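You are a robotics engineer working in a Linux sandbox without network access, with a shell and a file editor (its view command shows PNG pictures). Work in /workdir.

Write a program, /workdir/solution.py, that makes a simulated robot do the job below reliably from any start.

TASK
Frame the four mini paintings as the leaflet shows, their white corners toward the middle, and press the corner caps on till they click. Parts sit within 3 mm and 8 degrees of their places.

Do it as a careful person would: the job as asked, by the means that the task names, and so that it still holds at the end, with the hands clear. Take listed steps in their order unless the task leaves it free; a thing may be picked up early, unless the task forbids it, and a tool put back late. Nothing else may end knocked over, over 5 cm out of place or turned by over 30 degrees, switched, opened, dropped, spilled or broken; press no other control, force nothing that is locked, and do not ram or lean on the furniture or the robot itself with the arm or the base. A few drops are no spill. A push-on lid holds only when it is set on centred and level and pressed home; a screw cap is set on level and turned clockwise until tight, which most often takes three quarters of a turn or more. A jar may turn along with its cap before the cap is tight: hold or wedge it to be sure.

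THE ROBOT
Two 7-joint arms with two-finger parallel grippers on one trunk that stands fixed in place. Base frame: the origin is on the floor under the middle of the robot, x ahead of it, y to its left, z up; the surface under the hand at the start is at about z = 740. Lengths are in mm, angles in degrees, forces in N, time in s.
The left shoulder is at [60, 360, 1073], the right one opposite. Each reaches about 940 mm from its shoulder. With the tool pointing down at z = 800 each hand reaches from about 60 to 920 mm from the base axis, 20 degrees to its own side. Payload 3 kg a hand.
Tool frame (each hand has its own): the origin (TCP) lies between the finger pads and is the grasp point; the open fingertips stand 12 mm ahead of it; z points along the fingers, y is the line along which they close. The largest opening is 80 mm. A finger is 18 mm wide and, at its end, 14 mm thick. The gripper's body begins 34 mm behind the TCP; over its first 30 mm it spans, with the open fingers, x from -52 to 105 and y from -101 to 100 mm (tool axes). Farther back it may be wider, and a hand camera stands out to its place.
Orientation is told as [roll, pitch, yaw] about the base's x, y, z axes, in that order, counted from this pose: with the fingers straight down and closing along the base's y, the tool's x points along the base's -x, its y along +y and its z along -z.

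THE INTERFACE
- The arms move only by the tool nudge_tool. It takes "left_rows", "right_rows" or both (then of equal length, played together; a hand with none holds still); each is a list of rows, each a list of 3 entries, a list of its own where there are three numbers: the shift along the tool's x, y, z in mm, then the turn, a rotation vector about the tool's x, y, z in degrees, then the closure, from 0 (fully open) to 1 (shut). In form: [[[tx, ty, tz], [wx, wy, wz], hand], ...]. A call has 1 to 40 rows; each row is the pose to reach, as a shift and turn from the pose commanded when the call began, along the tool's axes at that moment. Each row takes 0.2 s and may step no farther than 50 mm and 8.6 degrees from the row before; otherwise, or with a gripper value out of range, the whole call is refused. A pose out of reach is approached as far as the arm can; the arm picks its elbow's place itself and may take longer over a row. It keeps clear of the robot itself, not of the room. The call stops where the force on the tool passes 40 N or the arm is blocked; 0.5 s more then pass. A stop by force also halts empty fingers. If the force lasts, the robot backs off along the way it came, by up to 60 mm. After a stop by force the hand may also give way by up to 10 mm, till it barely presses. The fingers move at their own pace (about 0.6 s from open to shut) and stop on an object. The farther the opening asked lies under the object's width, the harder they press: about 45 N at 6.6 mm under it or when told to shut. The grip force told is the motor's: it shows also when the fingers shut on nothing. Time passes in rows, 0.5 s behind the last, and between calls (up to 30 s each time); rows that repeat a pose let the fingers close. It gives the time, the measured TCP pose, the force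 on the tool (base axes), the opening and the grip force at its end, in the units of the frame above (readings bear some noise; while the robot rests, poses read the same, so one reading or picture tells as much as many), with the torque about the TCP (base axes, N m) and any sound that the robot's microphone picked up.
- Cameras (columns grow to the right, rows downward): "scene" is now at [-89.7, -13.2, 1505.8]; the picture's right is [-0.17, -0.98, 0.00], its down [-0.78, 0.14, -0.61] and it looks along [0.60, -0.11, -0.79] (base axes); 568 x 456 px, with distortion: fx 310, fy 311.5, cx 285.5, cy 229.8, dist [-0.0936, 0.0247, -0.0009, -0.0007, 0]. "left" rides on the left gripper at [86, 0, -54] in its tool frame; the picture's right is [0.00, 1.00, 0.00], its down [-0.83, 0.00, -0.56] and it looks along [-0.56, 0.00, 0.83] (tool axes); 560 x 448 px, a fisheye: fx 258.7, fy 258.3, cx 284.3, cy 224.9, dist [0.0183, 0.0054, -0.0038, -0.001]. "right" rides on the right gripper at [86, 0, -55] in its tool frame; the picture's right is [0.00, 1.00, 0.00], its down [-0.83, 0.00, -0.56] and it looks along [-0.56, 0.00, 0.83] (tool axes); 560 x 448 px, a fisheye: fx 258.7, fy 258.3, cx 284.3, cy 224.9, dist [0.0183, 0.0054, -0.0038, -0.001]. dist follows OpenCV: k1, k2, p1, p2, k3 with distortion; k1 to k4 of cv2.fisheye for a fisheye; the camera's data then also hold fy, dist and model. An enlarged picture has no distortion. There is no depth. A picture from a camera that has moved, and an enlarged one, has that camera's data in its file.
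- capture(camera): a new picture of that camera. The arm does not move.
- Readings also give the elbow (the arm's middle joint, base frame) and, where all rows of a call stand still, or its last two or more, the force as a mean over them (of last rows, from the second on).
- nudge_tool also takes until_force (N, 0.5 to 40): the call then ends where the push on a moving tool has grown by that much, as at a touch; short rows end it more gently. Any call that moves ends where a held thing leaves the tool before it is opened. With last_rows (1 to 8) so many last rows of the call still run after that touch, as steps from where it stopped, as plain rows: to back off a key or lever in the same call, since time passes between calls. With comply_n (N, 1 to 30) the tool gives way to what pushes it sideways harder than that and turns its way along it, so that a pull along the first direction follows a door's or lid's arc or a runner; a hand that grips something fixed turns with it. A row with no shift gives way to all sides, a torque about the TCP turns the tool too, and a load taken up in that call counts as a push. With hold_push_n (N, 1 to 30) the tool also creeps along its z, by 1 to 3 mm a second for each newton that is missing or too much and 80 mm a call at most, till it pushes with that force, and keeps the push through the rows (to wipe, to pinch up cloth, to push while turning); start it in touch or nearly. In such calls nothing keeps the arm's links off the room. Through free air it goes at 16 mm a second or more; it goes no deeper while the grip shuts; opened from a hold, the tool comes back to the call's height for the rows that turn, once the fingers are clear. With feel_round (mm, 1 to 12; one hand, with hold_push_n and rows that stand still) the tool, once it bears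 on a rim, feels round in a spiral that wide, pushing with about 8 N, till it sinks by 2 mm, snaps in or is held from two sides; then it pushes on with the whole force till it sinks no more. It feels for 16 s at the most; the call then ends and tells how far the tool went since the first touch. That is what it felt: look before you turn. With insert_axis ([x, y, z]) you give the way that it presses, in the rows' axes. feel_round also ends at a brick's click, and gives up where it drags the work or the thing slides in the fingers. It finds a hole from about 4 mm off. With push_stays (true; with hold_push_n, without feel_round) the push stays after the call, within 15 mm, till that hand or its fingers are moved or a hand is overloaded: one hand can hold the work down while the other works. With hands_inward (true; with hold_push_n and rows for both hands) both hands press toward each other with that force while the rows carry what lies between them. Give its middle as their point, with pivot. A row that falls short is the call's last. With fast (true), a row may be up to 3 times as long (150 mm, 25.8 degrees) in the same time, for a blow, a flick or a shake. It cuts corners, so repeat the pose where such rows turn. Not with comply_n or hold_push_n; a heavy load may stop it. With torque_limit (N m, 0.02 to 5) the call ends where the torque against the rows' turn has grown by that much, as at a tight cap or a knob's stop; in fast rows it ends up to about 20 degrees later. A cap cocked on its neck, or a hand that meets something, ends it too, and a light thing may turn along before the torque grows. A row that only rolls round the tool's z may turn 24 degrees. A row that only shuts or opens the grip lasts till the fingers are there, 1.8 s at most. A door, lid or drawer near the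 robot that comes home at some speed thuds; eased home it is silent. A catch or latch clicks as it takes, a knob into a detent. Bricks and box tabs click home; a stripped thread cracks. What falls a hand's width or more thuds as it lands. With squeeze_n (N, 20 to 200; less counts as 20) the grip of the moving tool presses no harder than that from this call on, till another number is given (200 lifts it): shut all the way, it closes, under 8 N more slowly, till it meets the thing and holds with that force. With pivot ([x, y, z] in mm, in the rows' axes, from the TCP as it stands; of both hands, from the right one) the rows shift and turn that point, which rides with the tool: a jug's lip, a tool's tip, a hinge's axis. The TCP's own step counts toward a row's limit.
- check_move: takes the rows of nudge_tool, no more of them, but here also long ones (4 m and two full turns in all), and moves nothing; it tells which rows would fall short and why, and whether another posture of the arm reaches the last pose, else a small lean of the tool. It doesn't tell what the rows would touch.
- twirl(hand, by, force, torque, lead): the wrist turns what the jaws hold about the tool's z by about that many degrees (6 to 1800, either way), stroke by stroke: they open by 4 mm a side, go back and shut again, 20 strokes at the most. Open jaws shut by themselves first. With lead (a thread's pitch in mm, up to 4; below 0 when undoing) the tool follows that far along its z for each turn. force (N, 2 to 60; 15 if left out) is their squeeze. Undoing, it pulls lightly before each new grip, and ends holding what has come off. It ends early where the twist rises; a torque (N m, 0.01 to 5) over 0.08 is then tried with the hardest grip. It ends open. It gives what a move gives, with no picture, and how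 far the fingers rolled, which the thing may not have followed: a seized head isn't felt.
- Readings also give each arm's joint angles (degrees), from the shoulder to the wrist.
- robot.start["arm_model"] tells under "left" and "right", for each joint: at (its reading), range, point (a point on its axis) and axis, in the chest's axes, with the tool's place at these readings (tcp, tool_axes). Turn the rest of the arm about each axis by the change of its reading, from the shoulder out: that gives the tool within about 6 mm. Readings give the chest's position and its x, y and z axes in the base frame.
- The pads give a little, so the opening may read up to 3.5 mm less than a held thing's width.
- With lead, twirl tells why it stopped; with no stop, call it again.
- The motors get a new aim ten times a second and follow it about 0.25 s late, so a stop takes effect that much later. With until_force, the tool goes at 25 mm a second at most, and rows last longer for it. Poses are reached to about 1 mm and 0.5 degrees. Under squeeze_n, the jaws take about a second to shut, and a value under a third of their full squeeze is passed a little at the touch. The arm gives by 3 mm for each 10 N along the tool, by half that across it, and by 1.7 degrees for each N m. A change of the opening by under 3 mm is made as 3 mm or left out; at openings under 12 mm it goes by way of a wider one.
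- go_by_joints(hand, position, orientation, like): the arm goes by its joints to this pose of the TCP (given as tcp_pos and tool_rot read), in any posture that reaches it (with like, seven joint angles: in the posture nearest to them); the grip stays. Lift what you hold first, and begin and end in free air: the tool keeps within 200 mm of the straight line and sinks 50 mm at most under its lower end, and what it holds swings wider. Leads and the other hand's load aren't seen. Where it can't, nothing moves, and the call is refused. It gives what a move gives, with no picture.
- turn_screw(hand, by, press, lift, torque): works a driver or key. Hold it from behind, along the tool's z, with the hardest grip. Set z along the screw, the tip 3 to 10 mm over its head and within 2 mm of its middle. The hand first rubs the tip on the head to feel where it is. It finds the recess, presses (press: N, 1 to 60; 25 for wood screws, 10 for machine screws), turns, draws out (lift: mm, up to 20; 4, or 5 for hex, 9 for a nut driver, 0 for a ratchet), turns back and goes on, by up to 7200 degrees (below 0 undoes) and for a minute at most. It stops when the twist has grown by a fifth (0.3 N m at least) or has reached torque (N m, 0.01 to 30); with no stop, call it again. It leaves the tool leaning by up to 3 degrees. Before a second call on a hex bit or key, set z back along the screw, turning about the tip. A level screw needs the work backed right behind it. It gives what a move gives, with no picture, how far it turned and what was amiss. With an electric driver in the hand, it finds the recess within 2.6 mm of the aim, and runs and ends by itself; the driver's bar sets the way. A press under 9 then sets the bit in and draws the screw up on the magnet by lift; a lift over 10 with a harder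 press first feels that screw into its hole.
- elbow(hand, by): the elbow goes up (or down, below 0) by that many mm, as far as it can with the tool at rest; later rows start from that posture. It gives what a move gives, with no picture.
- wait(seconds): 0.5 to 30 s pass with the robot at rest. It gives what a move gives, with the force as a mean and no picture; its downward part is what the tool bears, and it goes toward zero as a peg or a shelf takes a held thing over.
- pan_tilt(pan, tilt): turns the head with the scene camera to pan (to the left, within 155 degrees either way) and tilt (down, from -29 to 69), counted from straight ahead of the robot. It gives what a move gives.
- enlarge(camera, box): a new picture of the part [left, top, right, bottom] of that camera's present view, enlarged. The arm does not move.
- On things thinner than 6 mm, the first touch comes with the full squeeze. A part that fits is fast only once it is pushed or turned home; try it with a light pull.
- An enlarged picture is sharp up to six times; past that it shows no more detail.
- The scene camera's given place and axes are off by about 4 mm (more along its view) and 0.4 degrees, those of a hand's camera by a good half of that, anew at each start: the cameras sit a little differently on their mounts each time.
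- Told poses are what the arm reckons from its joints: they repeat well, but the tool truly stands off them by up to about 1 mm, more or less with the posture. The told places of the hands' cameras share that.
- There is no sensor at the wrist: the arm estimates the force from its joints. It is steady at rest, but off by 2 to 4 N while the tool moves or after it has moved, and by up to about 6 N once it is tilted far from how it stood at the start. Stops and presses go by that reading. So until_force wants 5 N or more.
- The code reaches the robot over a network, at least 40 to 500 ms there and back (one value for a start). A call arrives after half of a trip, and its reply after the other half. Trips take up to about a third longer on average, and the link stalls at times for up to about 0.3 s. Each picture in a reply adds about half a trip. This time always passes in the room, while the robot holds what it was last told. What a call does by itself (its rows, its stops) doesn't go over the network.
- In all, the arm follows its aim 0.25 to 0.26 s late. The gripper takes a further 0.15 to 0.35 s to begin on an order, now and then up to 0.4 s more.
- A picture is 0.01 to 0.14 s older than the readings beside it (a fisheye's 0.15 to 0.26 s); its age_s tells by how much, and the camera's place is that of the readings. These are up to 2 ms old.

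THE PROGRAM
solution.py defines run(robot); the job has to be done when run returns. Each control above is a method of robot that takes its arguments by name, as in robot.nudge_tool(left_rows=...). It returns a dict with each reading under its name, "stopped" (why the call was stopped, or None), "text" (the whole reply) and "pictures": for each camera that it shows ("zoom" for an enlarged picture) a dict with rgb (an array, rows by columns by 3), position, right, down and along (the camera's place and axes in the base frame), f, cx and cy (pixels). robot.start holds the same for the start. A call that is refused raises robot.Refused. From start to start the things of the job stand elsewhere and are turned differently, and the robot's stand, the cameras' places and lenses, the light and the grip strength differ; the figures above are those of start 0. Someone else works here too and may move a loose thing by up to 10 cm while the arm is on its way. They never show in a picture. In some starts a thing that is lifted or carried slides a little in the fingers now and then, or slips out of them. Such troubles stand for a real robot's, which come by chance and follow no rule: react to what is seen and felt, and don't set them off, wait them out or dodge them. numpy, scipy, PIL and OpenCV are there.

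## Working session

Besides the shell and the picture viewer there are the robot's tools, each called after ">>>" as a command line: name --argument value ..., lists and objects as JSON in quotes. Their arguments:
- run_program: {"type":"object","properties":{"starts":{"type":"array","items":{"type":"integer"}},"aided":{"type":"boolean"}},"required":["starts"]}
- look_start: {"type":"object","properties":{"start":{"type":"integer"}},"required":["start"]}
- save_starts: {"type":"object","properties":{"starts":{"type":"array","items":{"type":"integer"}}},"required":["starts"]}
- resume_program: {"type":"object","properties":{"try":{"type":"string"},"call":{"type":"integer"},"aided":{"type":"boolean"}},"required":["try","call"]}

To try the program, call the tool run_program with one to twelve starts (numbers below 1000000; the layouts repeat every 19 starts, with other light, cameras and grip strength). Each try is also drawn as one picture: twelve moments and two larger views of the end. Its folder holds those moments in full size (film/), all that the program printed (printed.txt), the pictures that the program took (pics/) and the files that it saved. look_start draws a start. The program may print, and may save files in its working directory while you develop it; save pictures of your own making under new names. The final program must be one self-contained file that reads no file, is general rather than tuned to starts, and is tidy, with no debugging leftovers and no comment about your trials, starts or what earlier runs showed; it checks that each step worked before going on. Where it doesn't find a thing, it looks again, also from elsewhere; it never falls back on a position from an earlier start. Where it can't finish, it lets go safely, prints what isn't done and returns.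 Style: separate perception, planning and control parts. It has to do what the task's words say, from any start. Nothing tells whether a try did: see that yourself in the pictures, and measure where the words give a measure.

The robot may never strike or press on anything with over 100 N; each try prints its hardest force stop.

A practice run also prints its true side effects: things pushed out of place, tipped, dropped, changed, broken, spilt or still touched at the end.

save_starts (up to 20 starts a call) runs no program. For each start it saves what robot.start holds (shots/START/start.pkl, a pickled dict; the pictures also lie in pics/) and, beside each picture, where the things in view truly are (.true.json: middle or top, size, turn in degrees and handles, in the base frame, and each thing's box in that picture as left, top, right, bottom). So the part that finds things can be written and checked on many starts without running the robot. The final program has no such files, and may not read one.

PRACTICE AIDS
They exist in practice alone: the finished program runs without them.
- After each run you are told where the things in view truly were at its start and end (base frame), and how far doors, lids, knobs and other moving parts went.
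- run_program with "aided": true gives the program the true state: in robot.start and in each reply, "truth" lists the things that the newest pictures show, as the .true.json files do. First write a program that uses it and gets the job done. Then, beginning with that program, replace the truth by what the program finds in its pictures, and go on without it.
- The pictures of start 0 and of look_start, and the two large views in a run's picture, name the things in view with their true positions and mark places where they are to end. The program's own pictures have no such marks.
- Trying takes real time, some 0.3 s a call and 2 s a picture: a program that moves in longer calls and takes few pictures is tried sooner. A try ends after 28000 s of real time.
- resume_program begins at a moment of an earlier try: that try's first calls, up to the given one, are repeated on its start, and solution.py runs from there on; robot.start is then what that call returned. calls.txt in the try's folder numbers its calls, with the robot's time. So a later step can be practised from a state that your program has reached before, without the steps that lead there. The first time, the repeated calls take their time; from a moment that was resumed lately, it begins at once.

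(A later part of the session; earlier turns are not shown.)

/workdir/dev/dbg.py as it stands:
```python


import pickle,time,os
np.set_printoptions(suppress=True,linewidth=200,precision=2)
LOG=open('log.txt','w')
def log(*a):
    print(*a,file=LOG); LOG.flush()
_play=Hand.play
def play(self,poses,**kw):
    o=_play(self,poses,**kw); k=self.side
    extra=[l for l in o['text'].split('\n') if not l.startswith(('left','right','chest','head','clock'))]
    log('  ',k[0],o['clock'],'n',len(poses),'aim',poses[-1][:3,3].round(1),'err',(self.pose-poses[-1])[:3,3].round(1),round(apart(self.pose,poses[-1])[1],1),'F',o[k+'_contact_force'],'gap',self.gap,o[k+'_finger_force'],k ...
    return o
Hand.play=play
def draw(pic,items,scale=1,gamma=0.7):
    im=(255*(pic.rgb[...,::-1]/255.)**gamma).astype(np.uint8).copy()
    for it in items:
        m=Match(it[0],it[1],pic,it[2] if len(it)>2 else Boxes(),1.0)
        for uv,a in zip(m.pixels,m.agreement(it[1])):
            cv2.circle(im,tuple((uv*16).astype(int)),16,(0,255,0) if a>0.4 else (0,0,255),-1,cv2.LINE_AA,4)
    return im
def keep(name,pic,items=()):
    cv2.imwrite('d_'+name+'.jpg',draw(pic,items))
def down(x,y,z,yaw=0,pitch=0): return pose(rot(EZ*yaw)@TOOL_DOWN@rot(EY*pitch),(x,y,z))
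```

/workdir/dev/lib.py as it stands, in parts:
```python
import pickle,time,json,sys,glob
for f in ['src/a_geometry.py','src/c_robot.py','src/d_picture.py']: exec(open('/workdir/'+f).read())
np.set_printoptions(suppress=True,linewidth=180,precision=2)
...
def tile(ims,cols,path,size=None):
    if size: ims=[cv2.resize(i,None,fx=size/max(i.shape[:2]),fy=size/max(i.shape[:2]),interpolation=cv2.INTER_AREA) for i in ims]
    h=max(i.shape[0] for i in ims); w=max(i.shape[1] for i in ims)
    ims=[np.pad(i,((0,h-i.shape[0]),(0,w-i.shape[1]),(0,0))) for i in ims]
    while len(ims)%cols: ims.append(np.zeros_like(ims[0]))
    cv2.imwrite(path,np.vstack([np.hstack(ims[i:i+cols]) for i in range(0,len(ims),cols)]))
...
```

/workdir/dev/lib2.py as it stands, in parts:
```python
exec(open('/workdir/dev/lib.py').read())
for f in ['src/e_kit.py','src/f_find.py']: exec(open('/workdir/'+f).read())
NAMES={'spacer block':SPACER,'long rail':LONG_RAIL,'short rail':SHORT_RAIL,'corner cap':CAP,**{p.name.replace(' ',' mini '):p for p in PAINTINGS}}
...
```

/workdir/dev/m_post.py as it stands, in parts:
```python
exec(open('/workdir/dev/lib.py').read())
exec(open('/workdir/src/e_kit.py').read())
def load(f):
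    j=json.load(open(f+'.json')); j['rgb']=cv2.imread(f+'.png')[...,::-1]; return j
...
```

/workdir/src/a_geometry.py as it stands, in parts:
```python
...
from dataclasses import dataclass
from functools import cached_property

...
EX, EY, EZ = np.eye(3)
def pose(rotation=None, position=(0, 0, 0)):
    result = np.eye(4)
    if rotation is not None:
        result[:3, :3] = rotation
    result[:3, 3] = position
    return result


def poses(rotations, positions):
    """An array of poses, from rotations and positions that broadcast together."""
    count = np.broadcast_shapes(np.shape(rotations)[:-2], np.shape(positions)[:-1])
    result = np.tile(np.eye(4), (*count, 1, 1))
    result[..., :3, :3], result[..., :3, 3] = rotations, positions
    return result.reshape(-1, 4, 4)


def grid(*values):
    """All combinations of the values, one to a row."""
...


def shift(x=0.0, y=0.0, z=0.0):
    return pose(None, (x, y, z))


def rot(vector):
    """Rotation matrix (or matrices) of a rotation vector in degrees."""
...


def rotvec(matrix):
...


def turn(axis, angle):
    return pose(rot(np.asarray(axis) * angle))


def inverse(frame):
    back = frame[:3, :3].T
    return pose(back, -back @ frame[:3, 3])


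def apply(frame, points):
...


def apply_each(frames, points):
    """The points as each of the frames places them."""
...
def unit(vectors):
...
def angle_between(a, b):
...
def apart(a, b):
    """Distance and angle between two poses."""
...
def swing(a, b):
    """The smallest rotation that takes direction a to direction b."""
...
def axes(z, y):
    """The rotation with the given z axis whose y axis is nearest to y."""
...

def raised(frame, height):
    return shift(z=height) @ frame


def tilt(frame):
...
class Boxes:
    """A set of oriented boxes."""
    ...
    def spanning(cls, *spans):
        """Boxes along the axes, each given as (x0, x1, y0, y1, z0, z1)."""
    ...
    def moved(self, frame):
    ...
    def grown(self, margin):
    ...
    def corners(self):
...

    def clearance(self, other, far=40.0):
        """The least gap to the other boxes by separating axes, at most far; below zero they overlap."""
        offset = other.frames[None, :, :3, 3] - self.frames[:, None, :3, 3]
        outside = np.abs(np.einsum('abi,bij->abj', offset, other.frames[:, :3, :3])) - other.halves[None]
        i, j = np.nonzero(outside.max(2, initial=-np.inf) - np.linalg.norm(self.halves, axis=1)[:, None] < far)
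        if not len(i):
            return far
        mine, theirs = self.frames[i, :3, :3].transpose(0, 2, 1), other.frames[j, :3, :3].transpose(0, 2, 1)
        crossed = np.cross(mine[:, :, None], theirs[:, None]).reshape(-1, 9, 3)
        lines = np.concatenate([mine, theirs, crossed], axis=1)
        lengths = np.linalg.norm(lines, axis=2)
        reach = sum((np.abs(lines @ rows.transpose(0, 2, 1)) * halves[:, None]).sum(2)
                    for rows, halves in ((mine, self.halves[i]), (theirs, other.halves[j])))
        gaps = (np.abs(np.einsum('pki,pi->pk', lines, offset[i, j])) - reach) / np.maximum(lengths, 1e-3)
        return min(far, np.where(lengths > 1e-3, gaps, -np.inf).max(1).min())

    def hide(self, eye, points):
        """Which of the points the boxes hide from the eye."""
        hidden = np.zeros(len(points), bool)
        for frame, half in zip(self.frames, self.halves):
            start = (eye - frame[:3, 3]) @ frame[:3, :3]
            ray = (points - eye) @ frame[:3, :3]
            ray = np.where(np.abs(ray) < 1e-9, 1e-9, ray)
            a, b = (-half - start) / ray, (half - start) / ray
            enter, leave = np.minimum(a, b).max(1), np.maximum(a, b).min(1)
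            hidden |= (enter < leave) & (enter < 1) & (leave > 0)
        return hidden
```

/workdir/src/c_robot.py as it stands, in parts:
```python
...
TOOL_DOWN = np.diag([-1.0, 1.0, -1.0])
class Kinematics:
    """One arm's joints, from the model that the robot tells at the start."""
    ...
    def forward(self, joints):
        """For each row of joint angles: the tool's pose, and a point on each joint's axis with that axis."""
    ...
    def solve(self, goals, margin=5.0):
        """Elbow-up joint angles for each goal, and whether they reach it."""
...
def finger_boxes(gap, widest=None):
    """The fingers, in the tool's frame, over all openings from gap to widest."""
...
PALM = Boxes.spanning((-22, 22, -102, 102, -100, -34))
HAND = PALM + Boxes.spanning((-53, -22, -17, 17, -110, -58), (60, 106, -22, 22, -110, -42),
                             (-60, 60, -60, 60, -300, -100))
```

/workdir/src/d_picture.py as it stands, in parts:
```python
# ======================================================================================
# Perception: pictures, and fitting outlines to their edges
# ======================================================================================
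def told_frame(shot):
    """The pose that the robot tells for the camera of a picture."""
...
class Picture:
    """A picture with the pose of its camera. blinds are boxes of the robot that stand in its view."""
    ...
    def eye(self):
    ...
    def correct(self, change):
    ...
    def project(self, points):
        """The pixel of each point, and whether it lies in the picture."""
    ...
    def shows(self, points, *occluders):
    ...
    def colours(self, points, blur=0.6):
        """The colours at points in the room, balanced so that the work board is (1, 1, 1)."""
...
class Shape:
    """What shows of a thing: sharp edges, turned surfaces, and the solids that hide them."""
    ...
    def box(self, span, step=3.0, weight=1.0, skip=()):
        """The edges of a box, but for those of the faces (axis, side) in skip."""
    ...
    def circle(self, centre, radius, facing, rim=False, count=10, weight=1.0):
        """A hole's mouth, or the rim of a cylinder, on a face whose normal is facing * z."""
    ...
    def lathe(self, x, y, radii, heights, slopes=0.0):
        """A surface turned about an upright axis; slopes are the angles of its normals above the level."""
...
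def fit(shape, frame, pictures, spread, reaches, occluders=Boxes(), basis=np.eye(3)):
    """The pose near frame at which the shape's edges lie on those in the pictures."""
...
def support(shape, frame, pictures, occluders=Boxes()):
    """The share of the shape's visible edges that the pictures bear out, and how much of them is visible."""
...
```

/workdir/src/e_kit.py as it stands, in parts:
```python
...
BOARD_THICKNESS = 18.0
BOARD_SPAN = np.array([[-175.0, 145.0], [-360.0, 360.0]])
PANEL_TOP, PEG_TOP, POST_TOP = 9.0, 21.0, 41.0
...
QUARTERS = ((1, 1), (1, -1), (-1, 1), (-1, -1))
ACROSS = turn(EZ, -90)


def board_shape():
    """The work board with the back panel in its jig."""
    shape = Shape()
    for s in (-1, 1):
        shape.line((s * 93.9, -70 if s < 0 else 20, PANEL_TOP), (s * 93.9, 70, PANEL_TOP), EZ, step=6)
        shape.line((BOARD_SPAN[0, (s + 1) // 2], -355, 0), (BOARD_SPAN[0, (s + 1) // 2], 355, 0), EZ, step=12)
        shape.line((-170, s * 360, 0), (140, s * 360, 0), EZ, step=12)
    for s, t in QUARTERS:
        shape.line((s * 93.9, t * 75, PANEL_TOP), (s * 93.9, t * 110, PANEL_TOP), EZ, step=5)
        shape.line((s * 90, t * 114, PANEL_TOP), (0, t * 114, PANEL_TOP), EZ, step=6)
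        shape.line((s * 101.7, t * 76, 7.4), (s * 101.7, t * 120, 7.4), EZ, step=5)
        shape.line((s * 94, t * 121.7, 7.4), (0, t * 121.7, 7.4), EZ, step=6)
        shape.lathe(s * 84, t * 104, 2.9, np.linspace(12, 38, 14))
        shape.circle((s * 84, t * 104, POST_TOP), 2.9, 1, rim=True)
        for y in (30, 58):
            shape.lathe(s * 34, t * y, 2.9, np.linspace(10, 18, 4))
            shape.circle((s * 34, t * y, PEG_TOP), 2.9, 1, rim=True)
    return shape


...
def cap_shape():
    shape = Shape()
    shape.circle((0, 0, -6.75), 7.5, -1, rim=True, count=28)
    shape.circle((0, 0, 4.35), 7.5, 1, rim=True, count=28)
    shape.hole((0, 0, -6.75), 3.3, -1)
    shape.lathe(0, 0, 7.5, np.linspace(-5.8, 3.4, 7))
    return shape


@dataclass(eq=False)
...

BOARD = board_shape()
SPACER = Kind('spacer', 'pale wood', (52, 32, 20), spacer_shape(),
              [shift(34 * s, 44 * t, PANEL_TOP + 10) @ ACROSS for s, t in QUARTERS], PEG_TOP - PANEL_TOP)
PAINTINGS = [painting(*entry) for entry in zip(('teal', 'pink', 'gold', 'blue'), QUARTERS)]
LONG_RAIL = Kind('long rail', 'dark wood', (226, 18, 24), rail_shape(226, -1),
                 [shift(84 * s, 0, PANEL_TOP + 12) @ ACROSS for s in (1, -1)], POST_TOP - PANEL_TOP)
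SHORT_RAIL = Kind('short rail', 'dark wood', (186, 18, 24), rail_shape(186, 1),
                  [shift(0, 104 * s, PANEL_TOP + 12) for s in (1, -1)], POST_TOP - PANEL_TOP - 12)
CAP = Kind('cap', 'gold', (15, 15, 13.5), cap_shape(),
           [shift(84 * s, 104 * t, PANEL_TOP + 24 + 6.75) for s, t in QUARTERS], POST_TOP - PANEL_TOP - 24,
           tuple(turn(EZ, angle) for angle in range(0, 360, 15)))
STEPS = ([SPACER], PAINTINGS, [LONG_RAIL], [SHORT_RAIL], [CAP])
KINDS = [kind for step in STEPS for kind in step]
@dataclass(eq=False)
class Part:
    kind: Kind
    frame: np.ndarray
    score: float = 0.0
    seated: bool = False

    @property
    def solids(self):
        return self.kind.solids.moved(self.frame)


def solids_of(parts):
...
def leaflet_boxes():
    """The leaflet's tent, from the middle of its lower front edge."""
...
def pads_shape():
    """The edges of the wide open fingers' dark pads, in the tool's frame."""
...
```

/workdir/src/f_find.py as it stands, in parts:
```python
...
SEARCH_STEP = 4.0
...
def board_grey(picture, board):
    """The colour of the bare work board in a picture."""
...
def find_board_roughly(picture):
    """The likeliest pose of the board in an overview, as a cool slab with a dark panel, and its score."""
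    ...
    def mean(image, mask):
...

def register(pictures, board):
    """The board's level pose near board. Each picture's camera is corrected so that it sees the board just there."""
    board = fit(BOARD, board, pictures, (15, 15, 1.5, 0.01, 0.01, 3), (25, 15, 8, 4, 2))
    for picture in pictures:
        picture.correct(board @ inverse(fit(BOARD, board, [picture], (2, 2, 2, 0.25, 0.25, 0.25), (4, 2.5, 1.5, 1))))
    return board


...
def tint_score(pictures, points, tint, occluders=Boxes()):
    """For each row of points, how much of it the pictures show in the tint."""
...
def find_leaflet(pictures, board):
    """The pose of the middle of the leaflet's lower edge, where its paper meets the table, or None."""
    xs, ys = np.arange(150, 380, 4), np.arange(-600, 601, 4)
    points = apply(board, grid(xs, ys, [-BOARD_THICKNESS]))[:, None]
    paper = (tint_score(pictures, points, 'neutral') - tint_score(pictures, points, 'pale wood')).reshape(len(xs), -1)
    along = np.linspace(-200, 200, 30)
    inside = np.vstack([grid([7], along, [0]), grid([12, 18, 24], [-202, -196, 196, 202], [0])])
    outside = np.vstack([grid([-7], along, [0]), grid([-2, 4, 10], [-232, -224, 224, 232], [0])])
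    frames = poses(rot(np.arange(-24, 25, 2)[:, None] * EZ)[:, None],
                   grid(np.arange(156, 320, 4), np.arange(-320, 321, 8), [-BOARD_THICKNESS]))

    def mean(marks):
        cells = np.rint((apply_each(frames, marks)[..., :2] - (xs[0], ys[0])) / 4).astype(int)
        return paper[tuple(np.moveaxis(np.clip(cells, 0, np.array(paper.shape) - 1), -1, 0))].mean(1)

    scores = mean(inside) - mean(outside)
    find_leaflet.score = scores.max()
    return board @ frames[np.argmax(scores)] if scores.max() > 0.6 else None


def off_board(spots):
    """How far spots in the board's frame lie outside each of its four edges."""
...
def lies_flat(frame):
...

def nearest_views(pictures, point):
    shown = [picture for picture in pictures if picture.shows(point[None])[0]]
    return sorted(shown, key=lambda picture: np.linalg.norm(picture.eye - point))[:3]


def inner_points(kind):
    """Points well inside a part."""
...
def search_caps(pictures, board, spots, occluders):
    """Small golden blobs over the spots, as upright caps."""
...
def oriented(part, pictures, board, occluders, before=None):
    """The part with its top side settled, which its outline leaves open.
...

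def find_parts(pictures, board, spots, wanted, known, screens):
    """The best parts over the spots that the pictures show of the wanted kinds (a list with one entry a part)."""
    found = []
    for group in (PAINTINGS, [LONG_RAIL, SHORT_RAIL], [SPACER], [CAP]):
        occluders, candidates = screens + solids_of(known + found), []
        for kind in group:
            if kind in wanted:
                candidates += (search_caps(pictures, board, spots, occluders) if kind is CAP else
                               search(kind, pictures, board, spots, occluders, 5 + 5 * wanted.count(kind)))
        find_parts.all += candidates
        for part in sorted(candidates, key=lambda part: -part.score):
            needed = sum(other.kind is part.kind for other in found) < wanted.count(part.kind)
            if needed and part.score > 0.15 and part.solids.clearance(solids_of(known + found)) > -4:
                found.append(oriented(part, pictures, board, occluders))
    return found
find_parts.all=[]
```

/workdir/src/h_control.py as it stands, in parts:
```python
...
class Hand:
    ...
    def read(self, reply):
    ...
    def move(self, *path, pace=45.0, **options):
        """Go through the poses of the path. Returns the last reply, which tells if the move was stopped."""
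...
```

View /workdir/v/p1.png

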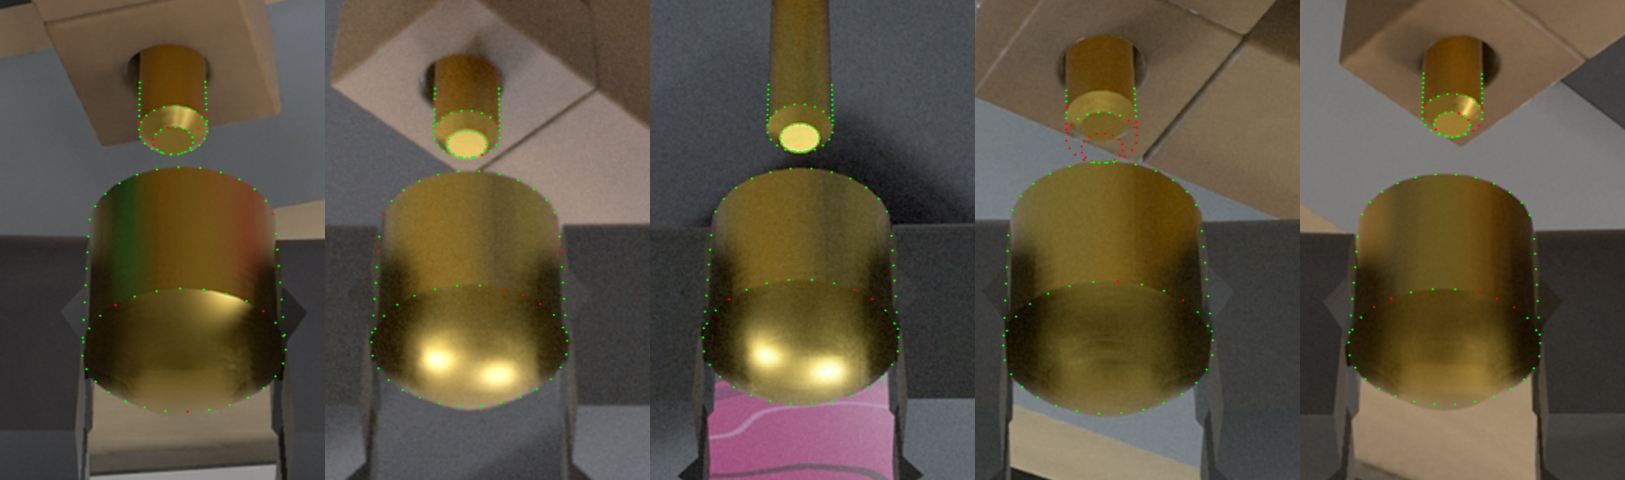

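```bash
cd /workdir; python3 - <<'E'
import re
p='src/a_geometry.py'; s=open(p).read()
a=s.index("    def clearance(self, other, far=40.0):"); b=s.index("    def hide(self, eye, points):")
s=s[:a]+'''    def touching(self, other):
        """For each box, whether it overlaps any of the other boxes."""
        mine, theirs = self.frames[:, :3, :3].transpose(0, 2, 1), other.frames[:, :3, :3].transpose(0, 2, 1)
        offsets = other.frames[None, :, :3, 3] - self.frames[:, None, :3, 3]
        spans = (self.halves[:, None] @ np.abs(mine)) + (other.halves[:, None] @ np.abs(theirs))[:, 0]
        i, j = np.nonzero(np.all(np.abs(offsets) < spans, axis=2))
        mine, theirs = mine[i], theirs[j]
        lines = np.concatenate([mine, theirs, np.cross(mine[:, :, None], theirs[:, None]).reshape(-1, 9, 3)], axis=1)
        reach = sum(np.abs(lines @ rows.transpose(0, 2, 1)) @ halves[:, :, None]
                    for rows, halves in ((mine, self.halves[i]), (theirs, other.halves[j])))
        parted = np.any(np.abs(lines @ offsets[i, j][:, :, None]) > reach + 1e-6, axis=(1, 2))
        return np.bincount(i[~parted], minlength=len(self)) > 0

    def fit_at(self, frames, other):
        """For each of the frames, whether these boxes, placed by it, stay clear of the other boxes."""
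        frames = np.reshape(frames, (-1, 4, 4))
        clear = np.empty(len(frames), bool)
        for first in range(0, len(frames), 300):
            some = frames[first:first + 300]
            placed = Boxes(some[:, None] @ self.frames, np.tile(self.halves, (len(some), 1)))
            clear[first:first + 300] = ~placed.touching(other).reshape(len(some), -1).any(1)
        return clear

'''+s[b:]
s=s.replace('''def inverse(frame):
    back = frame[:3, :3].T
    return pose(back, -back @ frame[:3, 3])
''','''def inverse(frame):
    return np.linalg.inv(frame)
''')
s=s.replace('''def raised(frame, height):''','''def mixed(start, end, share):
    """The pose that share of the way from start to end."""
    way = rotvec(start[:3, :3].T @ end[:3, :3])
    return pose(start[:3, :3] @ rot(way * share), start[:3, 3] + share * (end - start)[:3, 3])


def dense(path, pace):
    """Poses along a path, after its first, no farther apart than pace and 8 degrees."""
    steps = []
    for start, end in zip(path, path[1:]):
        distance, angle = apart(start, end)
        count = int(np.ceil(max(distance / pace, angle / 8.2, 1e-6)))
        steps += [mixed(start, end, (k + 1) / count) for k in range(count)]
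    return steps


def raised(frame, height):''')
open(p,'w').write(s)

p='src/f_find.py'; s=open(p).read()
s=s.replace("part.solids.clearance(solids_of(known + found)) > -4","not part.solids.grown(-3).touching(solids_of(known + found)).any()")
s=s.replace("    find_leaflet.score = scores.max()\n","").replace("        find_parts.all += candidates\n","").replace("find_parts.all=[]\n","")
open(p,'w').write(s)
E
cat > src/g_plan.py <<'E'


# ======================================================================================
# Planning: grips, reach, where a part goes next, and the way there
# ======================================================================================

# A hold is a way to have a part between the jaws: the tool's pose in the part's frame (grip) and in the
# room (tool), the part's width there, the opening to come with, and a cost. Costs of about 1 are mild.
HOLD = np.dtype([('grip', float, (4, 4)), ('tool', float, (4, 4)), ('width', float), ('opening', float),
                 ('cost', float)])
# The gap between a finger and the part, the margin round the finger, and the cost of having no more room.
ROOMS = ((10.0, 5.0, 0.0), (6.0, 4.0, 0.15), (3.5, 2.5, 0.5), (1.75, 1.5, 1.2), (1.75, 0.3, 2.0), (1.0, 0.2, 3.5))
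CRUISE_HEIGHT = 62.0
DETOUR_COST = 3.5


def holdable_boxes(kind):
    """The boxes of a part that the jaws can close on, each with the axis along which they close."""
    if kind is CAP:
        return [(np.zeros(3), kind.half, 1)]
    if not kind.slender:
        return [(np.zeros(3), kind.half, axis) for axis in range(3)]
    body, lap = kind.half - (18, 0, 0), np.array([kind.half[0] - 9, 0, kind.solids.frames[0, 2, 3]])
    return [(np.zeros(3), body, 1), (np.zeros(3), body, 2),
            *[(lap * (end, 1, 1), np.array([9, 9, 6]), 2) for end in (-1, 1)]]


@cache
def holds_of(kind):
    """All the holds of a kind of part."""
    found = []
    for middle, half, axis in holdable_boxes(kind):
        holds = []
        for side, angle in itertools.product((-1, 1), range(0, 360, 10)):
            closing = side * np.eye(3)[axis]
            rotation = axes(rot(closing * angle) @ np.eye(3)[axis - 1], closing)
            across, along = rotation[:, 0], rotation[:, 2]
            spare = max(3.5, np.abs(across) @ half - 9)
            for offset in np.linspace(-spare, spare, 3 if spare < 8 else 5 if spare < 40 else 11):
                entry = np.min((half + offset * across * np.sign(along)) / np.maximum(np.abs(along), 1e-6))
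                for depth, cost in ((8, 0.7), (11, 0.1), (14, 0.0)):
                    grip = pose(rotation, middle + offset * across + (depth - 12 - entry) * along)
                    cost += (np.linalg.norm(middle + offset * across) / (4 + 0.6 * kind.half[0])) ** 2
                    holds.append((grip, grip, 2 * half[axis], 80.0, cost))
        holds = np.array(holds, HOLD).view(np.recarray)
        hand = finger_boxes(2 * half[axis] + 0.2).grown((1.5, 0, 0)) + HAND.grown(3)
        found.append(holds[hand.fit_at(holds.grip, kind.solids)])
    return np.concatenate(found).view(np.recarray)


def pitch_of(tools):
    """How far each tool leans about its closing axis; above zero its camera's side is raised."""
    return np.degrees(np.arctan2(tools[..., 2, 0], -tools[..., 2, 2]))


def roll_of(tools):
    """How far each tool's closing axis is off the level."""
    return np.abs(angle_between(tools[..., :3, 1], EZ) - 90)


def leaning_tools(yaws, pitches):
    """Tool poses at the origin, for each yaw and pitch."""
    return poses(rot(np.outer(yaws, EZ))[:, None] @ TOOL_DOWN @ rot(np.outer(pitches, EY)), np.zeros(3))


def room_for(tools, widths, obstacles, rooms=ROOMS):
    """For each tool pose, the cost of the room that the hand has there and the opening that fits it."""
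    costs, openings = np.full(len(tools), np.inf), np.zeros(len(tools))
    clear = HAND.grown(3).fit_at(tools, obstacles)
    for width in np.unique(widths):
        rows = np.nonzero(clear & (widths == width))[0]
        for gap, margin, cost in rooms[::-1]:
            opening = min(80.0, width + 2 * gap)
            fingers = finger_boxes(width, opening).grown((0.6 * margin, margin, 1.5))
            rows = rows[fingers.fit_at(tools[rows], obstacles)]
            costs[rows], openings[rows] = cost, opening
    rows = np.nonzero(np.isfinite(costs))[0]
    costs[rows] += 0.8 * ~HAND.grown(12).fit_at(tools[rows], obstacles)
    return costs, openings


def cheapest(costs, finish, chunk, limit=None):
    """The cheapest move that finish(rows) gives. It adds the costs that take long to work out, to a chunk at a time."""
    order = np.argsort(costs)[:np.isfinite(costs).sum()][:limit]
    best = None
    for first in range(0, len(order), chunk):
        if best and best.cost < costs[order[first]] + 0.6:
            break
        best = better(best, finish(order[first:first + chunk]))
    return best


def better(*moves):
    return min((move for move in moves if move and np.isfinite(move.cost)), key=lambda move: move.cost, default=None)


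class Reach:
    """What tool poses cost one arm."""

    def __init__(self, kinematics):
        self.kinematics = kinematics
        self.known, self.failed = {}, []

    def joints(self, tools):
        """Roughly the joint angles for each tool pose; not numbers where it is out of reach."""
        cells = np.rint(np.hstack([tools[:, :3, 3] / 12, tools[:, :3, 1] / 0.08, tools[:, :3, 2] / 0.08]))
        keys = [cell.tobytes() for cell in cells.astype(np.int16)]
        new = {key: tool for key, tool in zip(keys, tools) if key not in self.known}
        if new:
            joints, reached = self.kinematics.solve(list(new.values()))
            self.known.update(zip(new, np.where(reached[:, None], joints, np.nan)))
        return np.array([self.known[key] for key in keys]).reshape(-1, 7)

    def strain(self, tools, wrist):
        """The cost of each tool pose, coming from the last joint's angle wrist."""
        joints = self.joints(tools)
        middle = (self.kinematics.low[6] + self.kinematics.high[6]) / 2
        limits = ((joints[:, 1], 70, 90), (np.abs(joints[:, 2]), 12, 40), (joints[:, 3], 155, 166),
                  (joints[:, 3], 65, 45), (np.abs(joints[:, 4]), 60, 115), (joints[:, 5], 15, -8),
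                  (np.abs(joints[:, 6] - middle), 110, 132))
        costs = sum(np.maximum((angles - easy) / (hard - easy), 0) ** 2 for angles, easy, hard in limits)
        costs += np.abs(joints[:, 6] - wrist) / 300
        for tool in self.failed:
            costs += 3.0 * ((np.linalg.norm(tools[:, :2, 3] - tool[:2, 3], axis=1) < 15)
                            & (np.sum(tools[:, :3, :3] * tool[:3, :3], axis=(1, 2)) > 2.92))
        return np.nan_to_num(costs, nan=np.inf)


@dataclass
class Move:
    """What a hand does with a part: it brings it to target and opens to opening.

    There the part is fitted to its place, or taken over by the other hand, or else set down.
    """

    cost: float
    hand: object
    hold: np.record
    target: np.ndarray
    opening: float
    place: np.ndarray = None
    takeover: np.record = None


class Planner:
    """Chooses poses and paths for the hands from what is known of the scene. It moves nothing."""

    def __init__(self, scene, hands):
        self.scene, self.hands = scene, hands
        self.bases = sum((arm_base_boxes(hand.kinematics.shoulder) for hand in hands), Boxes())

    def other(self, hand):
        return self.hands[1 - self.hands.index(hand)]

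    def obstacles(self, without=None):
        return self.scene.solids(without) + self.scene.surroundings() + self.bases

    def with_room(self, holds, part):
        """The holds that the hand has room for, with their openings."""
        costs, openings = room_for(holds.tool, holds.width, self.obstacles(part))
        holds = holds.copy()
        holds.cost, holds.opening = holds.cost + costs, openings
        return holds[np.isfinite(costs)]

    def first_move(self, part):
        """The best way to take a loose part and bring it nearer to its place, or None."""
        spins = part.kind.symmetries[:(len(part.kind.symmetries) + 1) // 2]
        holds = np.concatenate([holds_of(part.kind)] * len(spins)).view(np.recarray)
        holds.tool = part.frame @ np.repeat(spins, len(holds) // len(spins), axis=0) @ holds.grip
        pitch, roll = pitch_of(holds.tool), roll_of(holds.tool)
        holds.cost += (pitch / 60) ** 2 + (roll / (6 if part.kind is CAP else 25)) ** 2
        holds = self.with_room(holds[(pitch > -32) & (pitch < 62) & (roll < (8 if part.kind is CAP else 30))], part)
        choices = []
        for hand in self.hands:
            own = holds.copy()
            own.cost += hand.reach.strain(own.tool, hand.joints[6]) + 0.5 * hand.parked
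            own.cost += np.maximum(-hand.outward * apply(inverse(self.scene.board), part.frame[:3, 3])[1] - 250, 0) / 50
            choices.append((hand, own[np.isfinite(own.cost)]))
        return self.best_use(part, choices, True)

    def next_move(self, hand, may_fit):
        """The best thing to do with the part that a hand holds, or None."""
        holds = np.array([(hand.load.grip, hand.pose, hand.load.width, 80.0, 0.0)], HOLD).view(np.recarray)
        return self.best_use(hand.load.part, [(hand, holds)], may_fit)

    def best_use(self, part, choices, may_fit):
        best = better(*[self.fitting(hand, part, holds) for hand, holds in choices if may_fit])
        if best is None or best.cost > DETOUR_COST + 1:
            best = better(best, *[self.setting_down(hand, part, holds) for hand, holds in choices])
            if part.kind.slender and tilt(part.frame) > 60:
                best = better(best, *[self.handing_over(hand, part, holds) for hand, holds in choices])
        return best

    def fitting(self, hand, part, holds):
        """The best move straight to a free place."""
        kind, obstacles = part.kind, self.obstacles(part)
        ends = [(place, place @ spin) for place in self.scene.free_places(kind)
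                for spin in kind.symmetries[::1 + (kind is CAP)]]
        targets = self.scene.board @ np.array([end for _, end in ends])
        pitch = pitch_of(holds.grip)
        unseen = np.maximum(inverse(holds.grip)[:, 0, 3] + kind.half[0] - 95, 0)
        suitable = ((roll_of(holds.grip) < 6) & (pitch > -27) & (pitch < 33)
                    & (np.linalg.norm(holds.grip[:, :2, 3], axis=1) < 33))
        costs = np.where(suitable, holds.cost + (pitch / 22) ** 2 + unseen / 30, np.inf)

        def finish(rows):
            i, j = grid(rows, range(len(targets))).astype(int).T
            tools = targets[j] @ holds.grip[i]
            wrists = np.repeat(hand.reach.joints(holds.tool[rows])[:, 6], len(targets))
            totals = costs[i] + hand.reach.strain(tools, np.nan_to_num(wrists))
            totals += np.linalg.norm((tools - holds.tool[i])[:, :3, 3], axis=1) / 1000
            near = np.nonzero(totals < totals.min() + 2)[0]
            room, openings = room_for(tools[near], holds.width[i[near]], obstacles, ROOMS[1:5])
            if not len(near):
                return None
            best = np.argmin(totals[near] + 0.3 * room)
            k = near[best]
            return Move(totals[k] + 0.3 * room[best], hand, holds[i[k]], targets[j[k]], openings[best], ends[j[k]][0])

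        return cheapest(costs, finish, 30)

    def setting_down(self, hand, part, holds):
        """The best move to a free spot of the board, where the part ends as near upright as the hold allows."""
        kind, board, obstacles = part.kind, self.scene.board, self.obstacles(part)
        pitches = np.arange(-25, 56, 5)
        leans = leaning_tools([0], pitches)
        attitudes = leans @ inverse(holds.grip)[:, None]
        ups = attitudes[..., 2, :3]
        heights = np.abs(ups) @ kind.half
        lowest = apply_each(leans, (HAND.grown(4) + finger_boxes(0).grown(1.8)).corners())[..., 2].min(1)
        heights = np.maximum(heights, attitudes[..., 2, 3] - lowest)
        fall = heights - kind.half[np.argmax(np.abs(ups), axis=-1)]
        costs = (holds.cost[:, None] + DETOUR_COST * (1 + part.detours + np.rint(tilt(attitudes) / 90))
                 + fall / 2 + (pitches / 60) ** 2)
        costs[(fall > 8) | (np.abs(ups).max(-1) < np.cos(np.radians(26)))] = np.inf
        spots = board @ poses(rot(np.outer(np.arange(0, 360, 30), EZ))[:, None],
                              grid(np.arange(-140, 121, 26), np.arange(-320, 321, 32), [0]))
        awkward = np.linalg.norm(spots[:, :2, 3] - part.frame[:2, 3], axis=1) / 600
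        for arm in self.hands:
            distance = np.linalg.norm(spots[:, :2, 3] - arm.kinematics.shoulder[:2], axis=1)
            awkward += np.minimum(np.maximum(np.abs(distance - 550) - 130, 0) / 100, 1.0)

        def finish(rows):
            i, j = np.unravel_index(rows[0], costs.shape)
            resting = pose(attitudes[i, j, :3, :3], heights[i, j] * EZ)
            patch = Boxes(shift(z=21), (*(np.abs(resting[:2, :3]) @ kind.half + 22), 20))
            on_board = off_board(apply_each(inverse(board) @ spots, patch.grown(-12).corners())).max((1, 2)) < 0
            free = np.nonzero(on_board)[0][patch.fit_at(spots[on_board], obstacles)]
            free = free[np.argsort(awkward[free])[:240]]
            tools = spots[free] @ resting @ holds.grip[i]
            room, openings = room_for(tools, np.full(len(free), holds.width[i]), obstacles, ROOMS[1:3])
            wrist = np.nan_to_num(hand.reach.joints(holds.tool[[i]])[0, 6])
            totals = costs[i, j] + awkward[free] + room + hand.reach.strain(tools, wrist)
            if not len(free):
                return None
            k = np.argmin(totals)
            return Move(totals[k], hand, holds[i], spots[free[k]] @ resting, openings[k])

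        return cheapest(costs.ravel(), finish, 1, 16)

    def handing_over(self, hand, part, holds):
        """The best move that lets the other hand take a rail over from a quarter turn round it."""
        taker, obstacles = self.other(hand), self.obstacles(part)
        square = holds_of(part.kind)[np.abs(holds_of(part.kind).grip[:, 0, 2]) < 0.05]
        square = square[square.width >= min(part.kind.size)]
        square.opening = square.width + 24
        square.cost += DETOUR_COST * (np.rint(np.abs(pitch_of(square.grip)) / 180) * 2
                                      + np.rint(roll_of(square.grip) / 90) + (np.abs(square.grip[:, 0, 3]) > 33))
        middle = (hand.kinematics.shoulder + taker.kinematics.shoulder) / 2
        meetings = poses(rot(np.outer(np.arange(0, 360, 20), EZ))[:, None],
                         grid([380, 460], [-50, 50], [0]) + (*middle[:2], self.scene.board[2, 3] + 170))

        def finish(rows):
            hold = holds[rows[0]]
            giver = (HAND + finger_boxes(hold.width, hold.width + 24)).grown(5).moved(hold.grip)
            options = square[np.abs(square.grip[:, :3, 2] @ hold.grip[:3, 2]) < 0.2]
            body = HAND + finger_boxes(18, 48)
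            options = options[body.fit_at(options.grip, giver) & body.fit_at(options.grip @ shift(z=-40), giver)]
            moves = []
            for option in options[np.argsort(options.cost)[:6]]:
                targets = meetings @ pose(swing(hold.grip[:3, 2] + option.grip[:3, 2], -EZ))
                targets = targets[(targets @ hold.grip)[:, 1, 2] * hand.outward < -0.45]
                totals = hold.cost + option.cost + DETOUR_COST + np.zeros(len(targets))
                for arm, tools in ((hand, targets @ hold.grip), (taker, targets @ option.grip)):
                    totals += arm.reach.strain(tools, arm.joints[6])
                    totals[~HAND.grown(30).fit_at(tools, obstacles)] = np.inf
                if len(targets):
                    moves.append(Move(totals.min(), hand, hold, targets[np.argmin(totals)], hold.width + 24,
                                      takeover=option))
            return better(*moves)

        far_out = np.maximum(1 - np.abs(holds.grip[:, 0, 3]) / (0.6 * part.kind.half[0]), 0)
        return cheapest(np.where(np.abs(holds.grip[:, 0, 2]) < 0.4, holds.cost + 6 * far_out, np.inf), finish, 1, 30)

    def view(self, hand, point, distance):
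        """The cost and the tool pose of a view of a point from above and from that distance."""
        pitches, offsets = np.array([0, 15, 30]), distance * grid([-0.25, 0, 0.25], [-0.25, 0, 0.25], [0])
        tools = leaning_tools(np.arange(0, 360, 20), pitches)
        sighted = apply(hand.mount, distance * EZ)
        tools = poses(tools[:, None, :3, :3], (point - tools[:, :3, :3] @ sighted)[:, None] + offsets)
        costs = (hand.reach.strain(tools, hand.joints[6]) + np.abs(pitch_of(tools) - 15) / 50
                 + np.resize(2 * np.linalg.norm(offsets, axis=1) / distance, len(tools)))
        costs[~(HAND + finger_boxes(80)).grown(15).fit_at(tools, self.obstacles())] = np.inf
        return costs.min(), tools[np.argmin(costs)]

    def parking(self, hand):
        """Tool poses off to the hand's own side, the best first."""
        spot = apply(self.scene.board, (-40, 510 * hand.outward, 320))
        spot[0] = np.clip(spot[0], 450, 560)
        tools = pose(None, spot) @ leaning_tools(np.arange(0, 360, 30), [0])
        middle = (hand.kinematics.low[6] + hand.kinematics.high[6]) / 2
        return tools[np.argsort(hand.reach.strain(tools, (2 * hand.joints[6] + middle) / 3))[:3]]

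    def routes(self, hand, goal):
        """Paths on which a hand and its load get to a pose without touching anything, the plainest first."""
        other = self.other(hand)
        obstacles = self.obstacles() + other.body().moved(other.pose)
        body = hand.body()
        joints = hand.kinematics.solve(goal)[0][0]
        shares = np.linspace(0, 1, 3 + int(np.abs(joints - hand.joints).max() / 20))
        plain = hand.kinematics.forward(hand.joints + shares[:, None] * (joints - hand.joints))[0]
        plain[0], plain[-1] = hand.aim, goal
        under = plain[:, 2, 3] - apply_each(plain, body.corners())[..., 2].min(1)
        plain[:, 2, 3] = np.maximum(hand.aim[2, 3] + shares * (goal - hand.aim)[2, 3],
                                    self.scene.board[2, 3] + CRUISE_HEIGHT + under)
        distance, angle = apart(hand.aim, goal)
        paths = [[goal]] if distance < 70 and angle < 30 else []
        for detour in ((0, 0, 0), (0, 0, 50), (-80, 0, 30), (80, 0, 30), (-160, 0, 60), (0, 100 * hand.outward, 90)):
            paths.append([plain[0], *(shift(*detour) @ plain[1:-1]), plain[-1], goal])
        for margin in (12, 1):
            for path in paths:
                steps = np.array(dense([hand.aim, *path], 20))
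                ends = np.minimum(*[np.linalg.norm(steps[:, :2, 3] - end[:2, 3], axis=1) for end in (hand.aim, goal)])
                if body.grown(margin).fit_at(steps[ends > 30], obstacles).all() and HAND.fit_at(steps, obstacles).all():
                    yield path
E
```

```text
(no output)
```

```bash
cd /workdir; python3 - <<'E'
p='src/a_geometry.py'; s=open(p).read()
s=s.replace("from functools import cached_property","from functools import cache, cached_property")
open(p,'w').write(s)
p='src/c_robot.py'; s=open(p).read()
s=s.replace("(-60, 60, -60, 60, -300, -100))","(-58, 58, -58, 58, -300, -112))")
s=s.rstrip()+'''


def arm_base_boxes(shoulder):
    return Boxes.spanning((-150, 85, -95, 95, -340, -110), (-130, 130, -130, 130, -110, 80)).moved(pose(None, shoulder))
'''
open(p,'w').write(s)
p='src/g_plan.py'; s=open(p).read()
s=s.replace('''        square.cost += DETOUR_COST * (np.rint(np.abs(pitch_of(square.grip)) / 180) * 2
                                      + np.rint(roll_of(square.grip) / 90) + (np.abs(square.grip[:, 0, 3]) > 33))
''','''        square.cost += DETOUR_COST * (np.rint(2 - tilt(square.grip) / 90) + (np.abs(square.grip[:, 0, 3]) > 33))
''')
s=s.replace('''            own.cost += np.maximum(-hand.outward * apply(inverse(self.scene.board), part.frame[:3, 3])[1] - 250, 0) / 50
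''','''            own.cost += np.maximum(-hand.outward * sideways - 250, 0) / 50 + 0.7 * ~in_line(own.tool, hand.pose)
''').replace('''        choices = []
        for hand in self.hands:
            own''','''        choices, sideways = [], apply(inverse(self.scene.board), part.frame[:3, 3])[1]
        for hand in self.hands:
            own''')
s=s.replace('''            costs += 3.0 * ((np.linalg.norm(tools[:, :2, 3] - tool[:2, 3], axis=1) < 15)
                            & (np.sum(tools[:, :3, :3] * tool[:3, :3], axis=(1, 2)) > 2.92))
''','''            costs += 3.0 * in_line(tools, tool, 15, 17)
''')
s=s.replace('''def leaning_tools(''','''def in_line(tools, tool, distance=8.0, angle=9.0):
    """Which of the tool poses lie straight over or under another one, and are turned as it is."""
    return ((np.linalg.norm(tools[..., :2, 3] - tool[:2, 3], axis=-1) < distance)
            & (np.sum(tools[..., :3, :3] * tool[:3, :3], axis=(-2, -1)) > 1 + 2 * np.cos(np.radians(angle))))


def leaning_tools(''')
open(p,'w').write(s)

p='src/e_kit.py'; s=open(p).read()
s=s.replace('''        shape.lathe(s * 84, t * 104, 2.9, np.linspace(12, 38, 14))
        shape.circle((s * 84, t * 104, POST_TOP), 2.9, 1, rim=True)
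        for y in (30, 58):
            shape.lathe(s * 34, t * y, 2.9, np.linspace(10, 18, 4))
            shape.circle((s * 34, t * y, PEG_TOP), 2.9, 1, rim=True)
    return shape
''','''    for x, y, top in PINS:
        shape.lathe(x, y, 3.0, np.arange(PANEL_TOP + 1.5, top - 1.5, 2.5))
        shape.circle((x, y, top - 1.2), 3.0, 1, rim=True)
    return shape


def post_tip_shape():
    """What shows of a corner post above the rails, from the middle of its top."""
    shape = Shape()
    shape.lathe(0, 0, 3.0, np.linspace(-6.5, -2, 8))
    shape.circle((0, 0, -1.2), 3.0, 1, rim=True, count=20)
    shape.circle((0, 0, 0), 1.8, 1, count=14)
    return shape


def board_boxes(sunk=0.0):
    """The work board and the back panel in its jig, with their tops lower by sunk, and the pins."""
    return Boxes.spanning((*BOARD_SPAN.ravel(), -BOARD_THICKNESS, -sunk), (-102, 102, -122, 122, -5, PANEL_TOP - sunk),
                          (94, 118, -15, 15, -5, PANEL_TOP - sunk),
                          *[(x - 3, x + 3, y - 3, y + 3, PANEL_TOP, top) for x, y, top in PINS])
''')
s=s.replace('''ACROSS = turn(EZ, -90)
''','''PINS = [(s * x, t * y, top) for s, t in QUARTERS for x, y, top in ((84, 104, POST_TOP), (34, 30, PEG_TOP), (34, 58, PEG_TOP))]
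ACROSS = turn(EZ, -90)
''')
s=s.replace('''    shape.lathe(0, 0, 7.5, np.linspace(-5.8, 3.4, 7))
''','''    shape.lathe(0, 0, 7.5, np.linspace(-5.8, 3.4, 7))
    radii = np.linspace(0.8, 6.8, 9)
    shape.lathe(0, 0, radii, np.sqrt(12.9 ** 2 - radii ** 2) - 6.15, np.degrees(np.arccos(radii / 12.9)))
''')
s=s.replace("BOARD = board_shape()\n","BOARD, POST_TIP = board_shape(), post_tip_shape()\n")
s=s.replace('''class Part:
    kind: Kind
    frame: np.ndarray
    score: float = 0.0
    seated: bool = False
''','''class Part:
    """A part that has been seen. place is set once it sits in the picture frame."""

    kind: Kind
    frame: np.ndarray
    score: float = 0.0
    place: np.ndarray = None
    held: bool = False
    detours: int = 0
    setbacks: int = 0
''')
open(p,'w').write(s)

p='src/f_find.py'; s=open(p).read()
s=s.replace('''def register(pictures, board):
    """The board's level pose near board. Each picture's camera is corrected so that it sees the board just there."""
    board = fit(BOARD, board, pictures, (15, 15, 1.5, 0.01, 0.01, 3), (25, 15, 8, 4, 2))
    for picture in pictures:
        picture.correct(board @ inverse(fit(BOARD, board, [picture], (2, 2, 2, 0.25, 0.25, 0.25), (4, 2.5, 1.5, 1))))
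''','''def register(pictures, board, occluders):
    """The board's level pose near board. Each picture's camera is corrected so that it sees the board just there."""
    board = fit(BOARD, board, pictures, (15, 15, 1.5, 0.01, 0.01, 3), (25, 15, 8, 4, 2), occluders)
    for picture in pictures:
        seen = fit(BOARD, board, [picture], (2, 2, 2, 0.25, 0.25, 0.25), (4, 2.5, 1.5, 1), occluders)
        picture.correct(board @ inverse(seen))
''')
s=s.replace('''def find_parts(pictures, board, spots, wanted, known, screens):
    """The best parts over the spots that the pictures show of the wanted kinds (a list with one entry a part)."""
    found = []
    for group in (PAINTINGS, [LONG_RAIL, SHORT_RAIL], [SPACER], [CAP]):
        occluders, candidates = screens + solids_of(known + found), []
''','''def find_parts(pictures, scene, spots):
    """The best of the parts that the scene lacks which the pictures show over the spots."""
    board, wanted, found = scene.board, scene.missing(), []
    for group in (PAINTINGS, [LONG_RAIL, SHORT_RAIL], [SPACER], [CAP]):
        occluders, candidates = scene.screens() + solids_of(found), []
''')
s=s.replace('''        for part in sorted(candidates, key=lambda part: -part.score):
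''','''        for part in sorted(candidates, key=lambda part: -part.score * scene.trust(part)):
''').replace("solids_of(known + found)).any()","solids_of(scene.parts + found)).any()")
s=s.rstrip()+'''


# ======================================================================================
# Perception: close looks at a single part
# ======================================================================================

CLEAR_SCORE = 0.4


def close_score(kind, frame, pictures, occluders):
    """From 0 to 1, how well close pictures bear out a part at frame."""
    colour = tint_score(pictures, apply(frame, inner_points(kind))[:, None], kind.tint).mean()
    score = support(kind.shape, frame, pictures, occluders)[0] * min(1.0, 0.3 + 1.5 * colour)
    return score * cap_end_score(frame, pictures, occluders) if kind is CAP else score


def cap_end_score(frame, pictures, occluders):
    """How well it agrees with the pictures that a cap at frame has its dark hole in its base and none in its top."""
    ring = rot(np.outer(np.arange(0, 360, 30), EZ)) @ EX
    scores = [1.0]
    for picture, end in itertools.product(pictures, (-1, 1)):
        middle = apply(frame, end * CAP.half[2] * EZ)
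        if end * unit(picture.eye - middle) @ frame[:3, 2] > 0.25 and picture.shows(middle[None], occluders)[0]:
            inner, outer = (np.median(picture.colours(middle + radius * ring @ frame[:3, :3].T).mean(1))
                            for radius in (1.8, 4.8))
            hollow = np.clip(np.log((outer + 0.02) / (inner + 0.02)) / 0.5 - 0.3, 0, 1)
            scores.append(1 - 0.3 * (hollow if end > 0 else 1 - hollow))
    return min(scores)


def guesses(part, pictures, board, occluders):
    """Poses to start from in a close look at a part: it may lie on another side than it seemed from afar."""
    if part.kind is CAP:
        spots = apply(inverse(board), part.frame[:3, 3]) * (1, 1, 0) + grid(*[np.arange(-16, 17, 2)] * 2, [0])
        blobs = [blob.frame for blob in search_caps(pictures[-1:], board, spots, occluders)[:2]]
        sides = [np.eye(4), turn(EX, 180)] + [shift(z=0.75) @ turn(EZ, yaw) @ turn(EY, 90) for yaw in range(0, 360, 20)]
        return [part.frame] + [blob @ side for blob in blobs for side in sides]
    if part.kind.slender:
        frames = [part.frame @ turn(EX, angle) for angle in range(0, 360, 90)]
        heights = [part.kind.half[1 + np.argmax(np.abs(frame[2, 1:3]))] for frame in frames]
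        return [raised(frame, height - heights[0]) for frame, height in zip(frames, heights)]
    return [part.frame] + [shift(*step) @ part.frame for step in 6 * np.array([EX, -EX, EY, -EY])]


def examine(part, pictures, board, occluders):
    """A loose part as close pictures show it, scored by the last of them."""
    def settled(frame, reaches):
        spread = (3, 3, 1.5, 0.3, 0.3, 8) if lies_flat(frame) else (3, 3, 3, 5, 5, 6)
        frame = fit(part.kind.shape, frame, pictures, spread, reaches, occluders)
        return Part(part.kind, frame, close_score(part.kind, frame, pictures, occluders))

    found = sorted((settled(frame, (4, 2, 1)) for frame in guesses(part, pictures, board, occluders)),
                   key=lambda guess: -guess.score)
    best = max((settled(guess.frame, (1.5, 0.8, 0.5)) for guess in found[:3]), key=lambda guess: guess.score)
    best.score = close_score(part.kind, best.frame, pictures[-1:], occluders)
    return oriented(best, pictures, board, occluders, part.frame)


def measure_grip(kind, tool, grip, pictures):
    """The tool's pose in the frame of the part between its jaws, which may have slid, and how clearly that shows."""
    def settled(frame, spread, reaches):
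        frame = fit(kind.shape, frame, pictures, spread, reaches, basis=tool[:3, :3])
        return frame, support(kind.shape, frame, pictures)[0]

    held = inverse(grip)
    found = [settled(tool @ held, (2, 0.3, 1, 0.6, 1.5, 0.6), (3, 2, 1, 0.6))]
    if found[0][1] < 0.5:
        for along, down, angle in grid([-8, 0, 8], [-5, 0, 5], [-12, 0, 12]):
            slid = tool @ shift(along, 0, down) @ turn(EY, angle) @ held
            found.append(settled(slid, (4, 0.3, 3, 0.6, 6, 0.6), (5, 3, 1.5, 0.6)))
    frame, score = max(found, key=lambda entry: entry[1] + 0.05 * (entry is found[0]))
    return inverse(frame) @ tool, score


def find_post(tip, pictures, occluders):
    """The pose of a post's top near tip, and how clearly it shows."""
    frames = [fit(POST_TIP, shift(*step) @ tip, pictures, (1, 1, 0.1, 0.01, 0.01, 0.01), (0.9, 0.5, 0.3), occluders)
              for step in grid([-1.2, 0, 1.2], [-1.2, 0, 1.2], [0])]
    return max(((frame, support(POST_TIP, frame, pictures, occluders)[0]) for frame in frames), key=lambda pair: pair[1])


def find_seated(kind, target, pictures, occluders):
    """The part that should sit at target, as the pictures show it."""
    sideways = 0.5 if kind is CAP else 1.5
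    frames = [fit(kind.shape, raised(target, height), pictures, (sideways, sideways, 3, 3, 3, 2), (3, 2, 1, 0.6), occluders)
              for height in (0, 4, 9)]
    found = [Part(kind, frame, support(kind.shape, frame, pictures, occluders)[0]) for frame in frames]
    return max(found, key=lambda part: part.score + 0.05 * (part is found[0]))


class Scene:
    """What is known of the table: the board, the leaflet (in the board's frame) and the parts."""

    SIDES = Boxes.spanning((-900, 900, -900, 900, -60, -BOARD_THICKNESS), (-400, 600, -900, -650, -60, 900),
                           (-220, 600, 545, 900, -60, 45))

    def __init__(self, board):
        self.board = board
        self.leaflet = Boxes.spanning((160, 400, -450, 450, -20, 270))
        self.parts, self.refuted = [], []

    def move_board(self, board):
        """Take the board to be at another pose, and all that lies about along with it."""
        for part in self.parts:
            if not part.held:
                part.frame = board @ inverse(self.board) @ part.frame
        self.board = board

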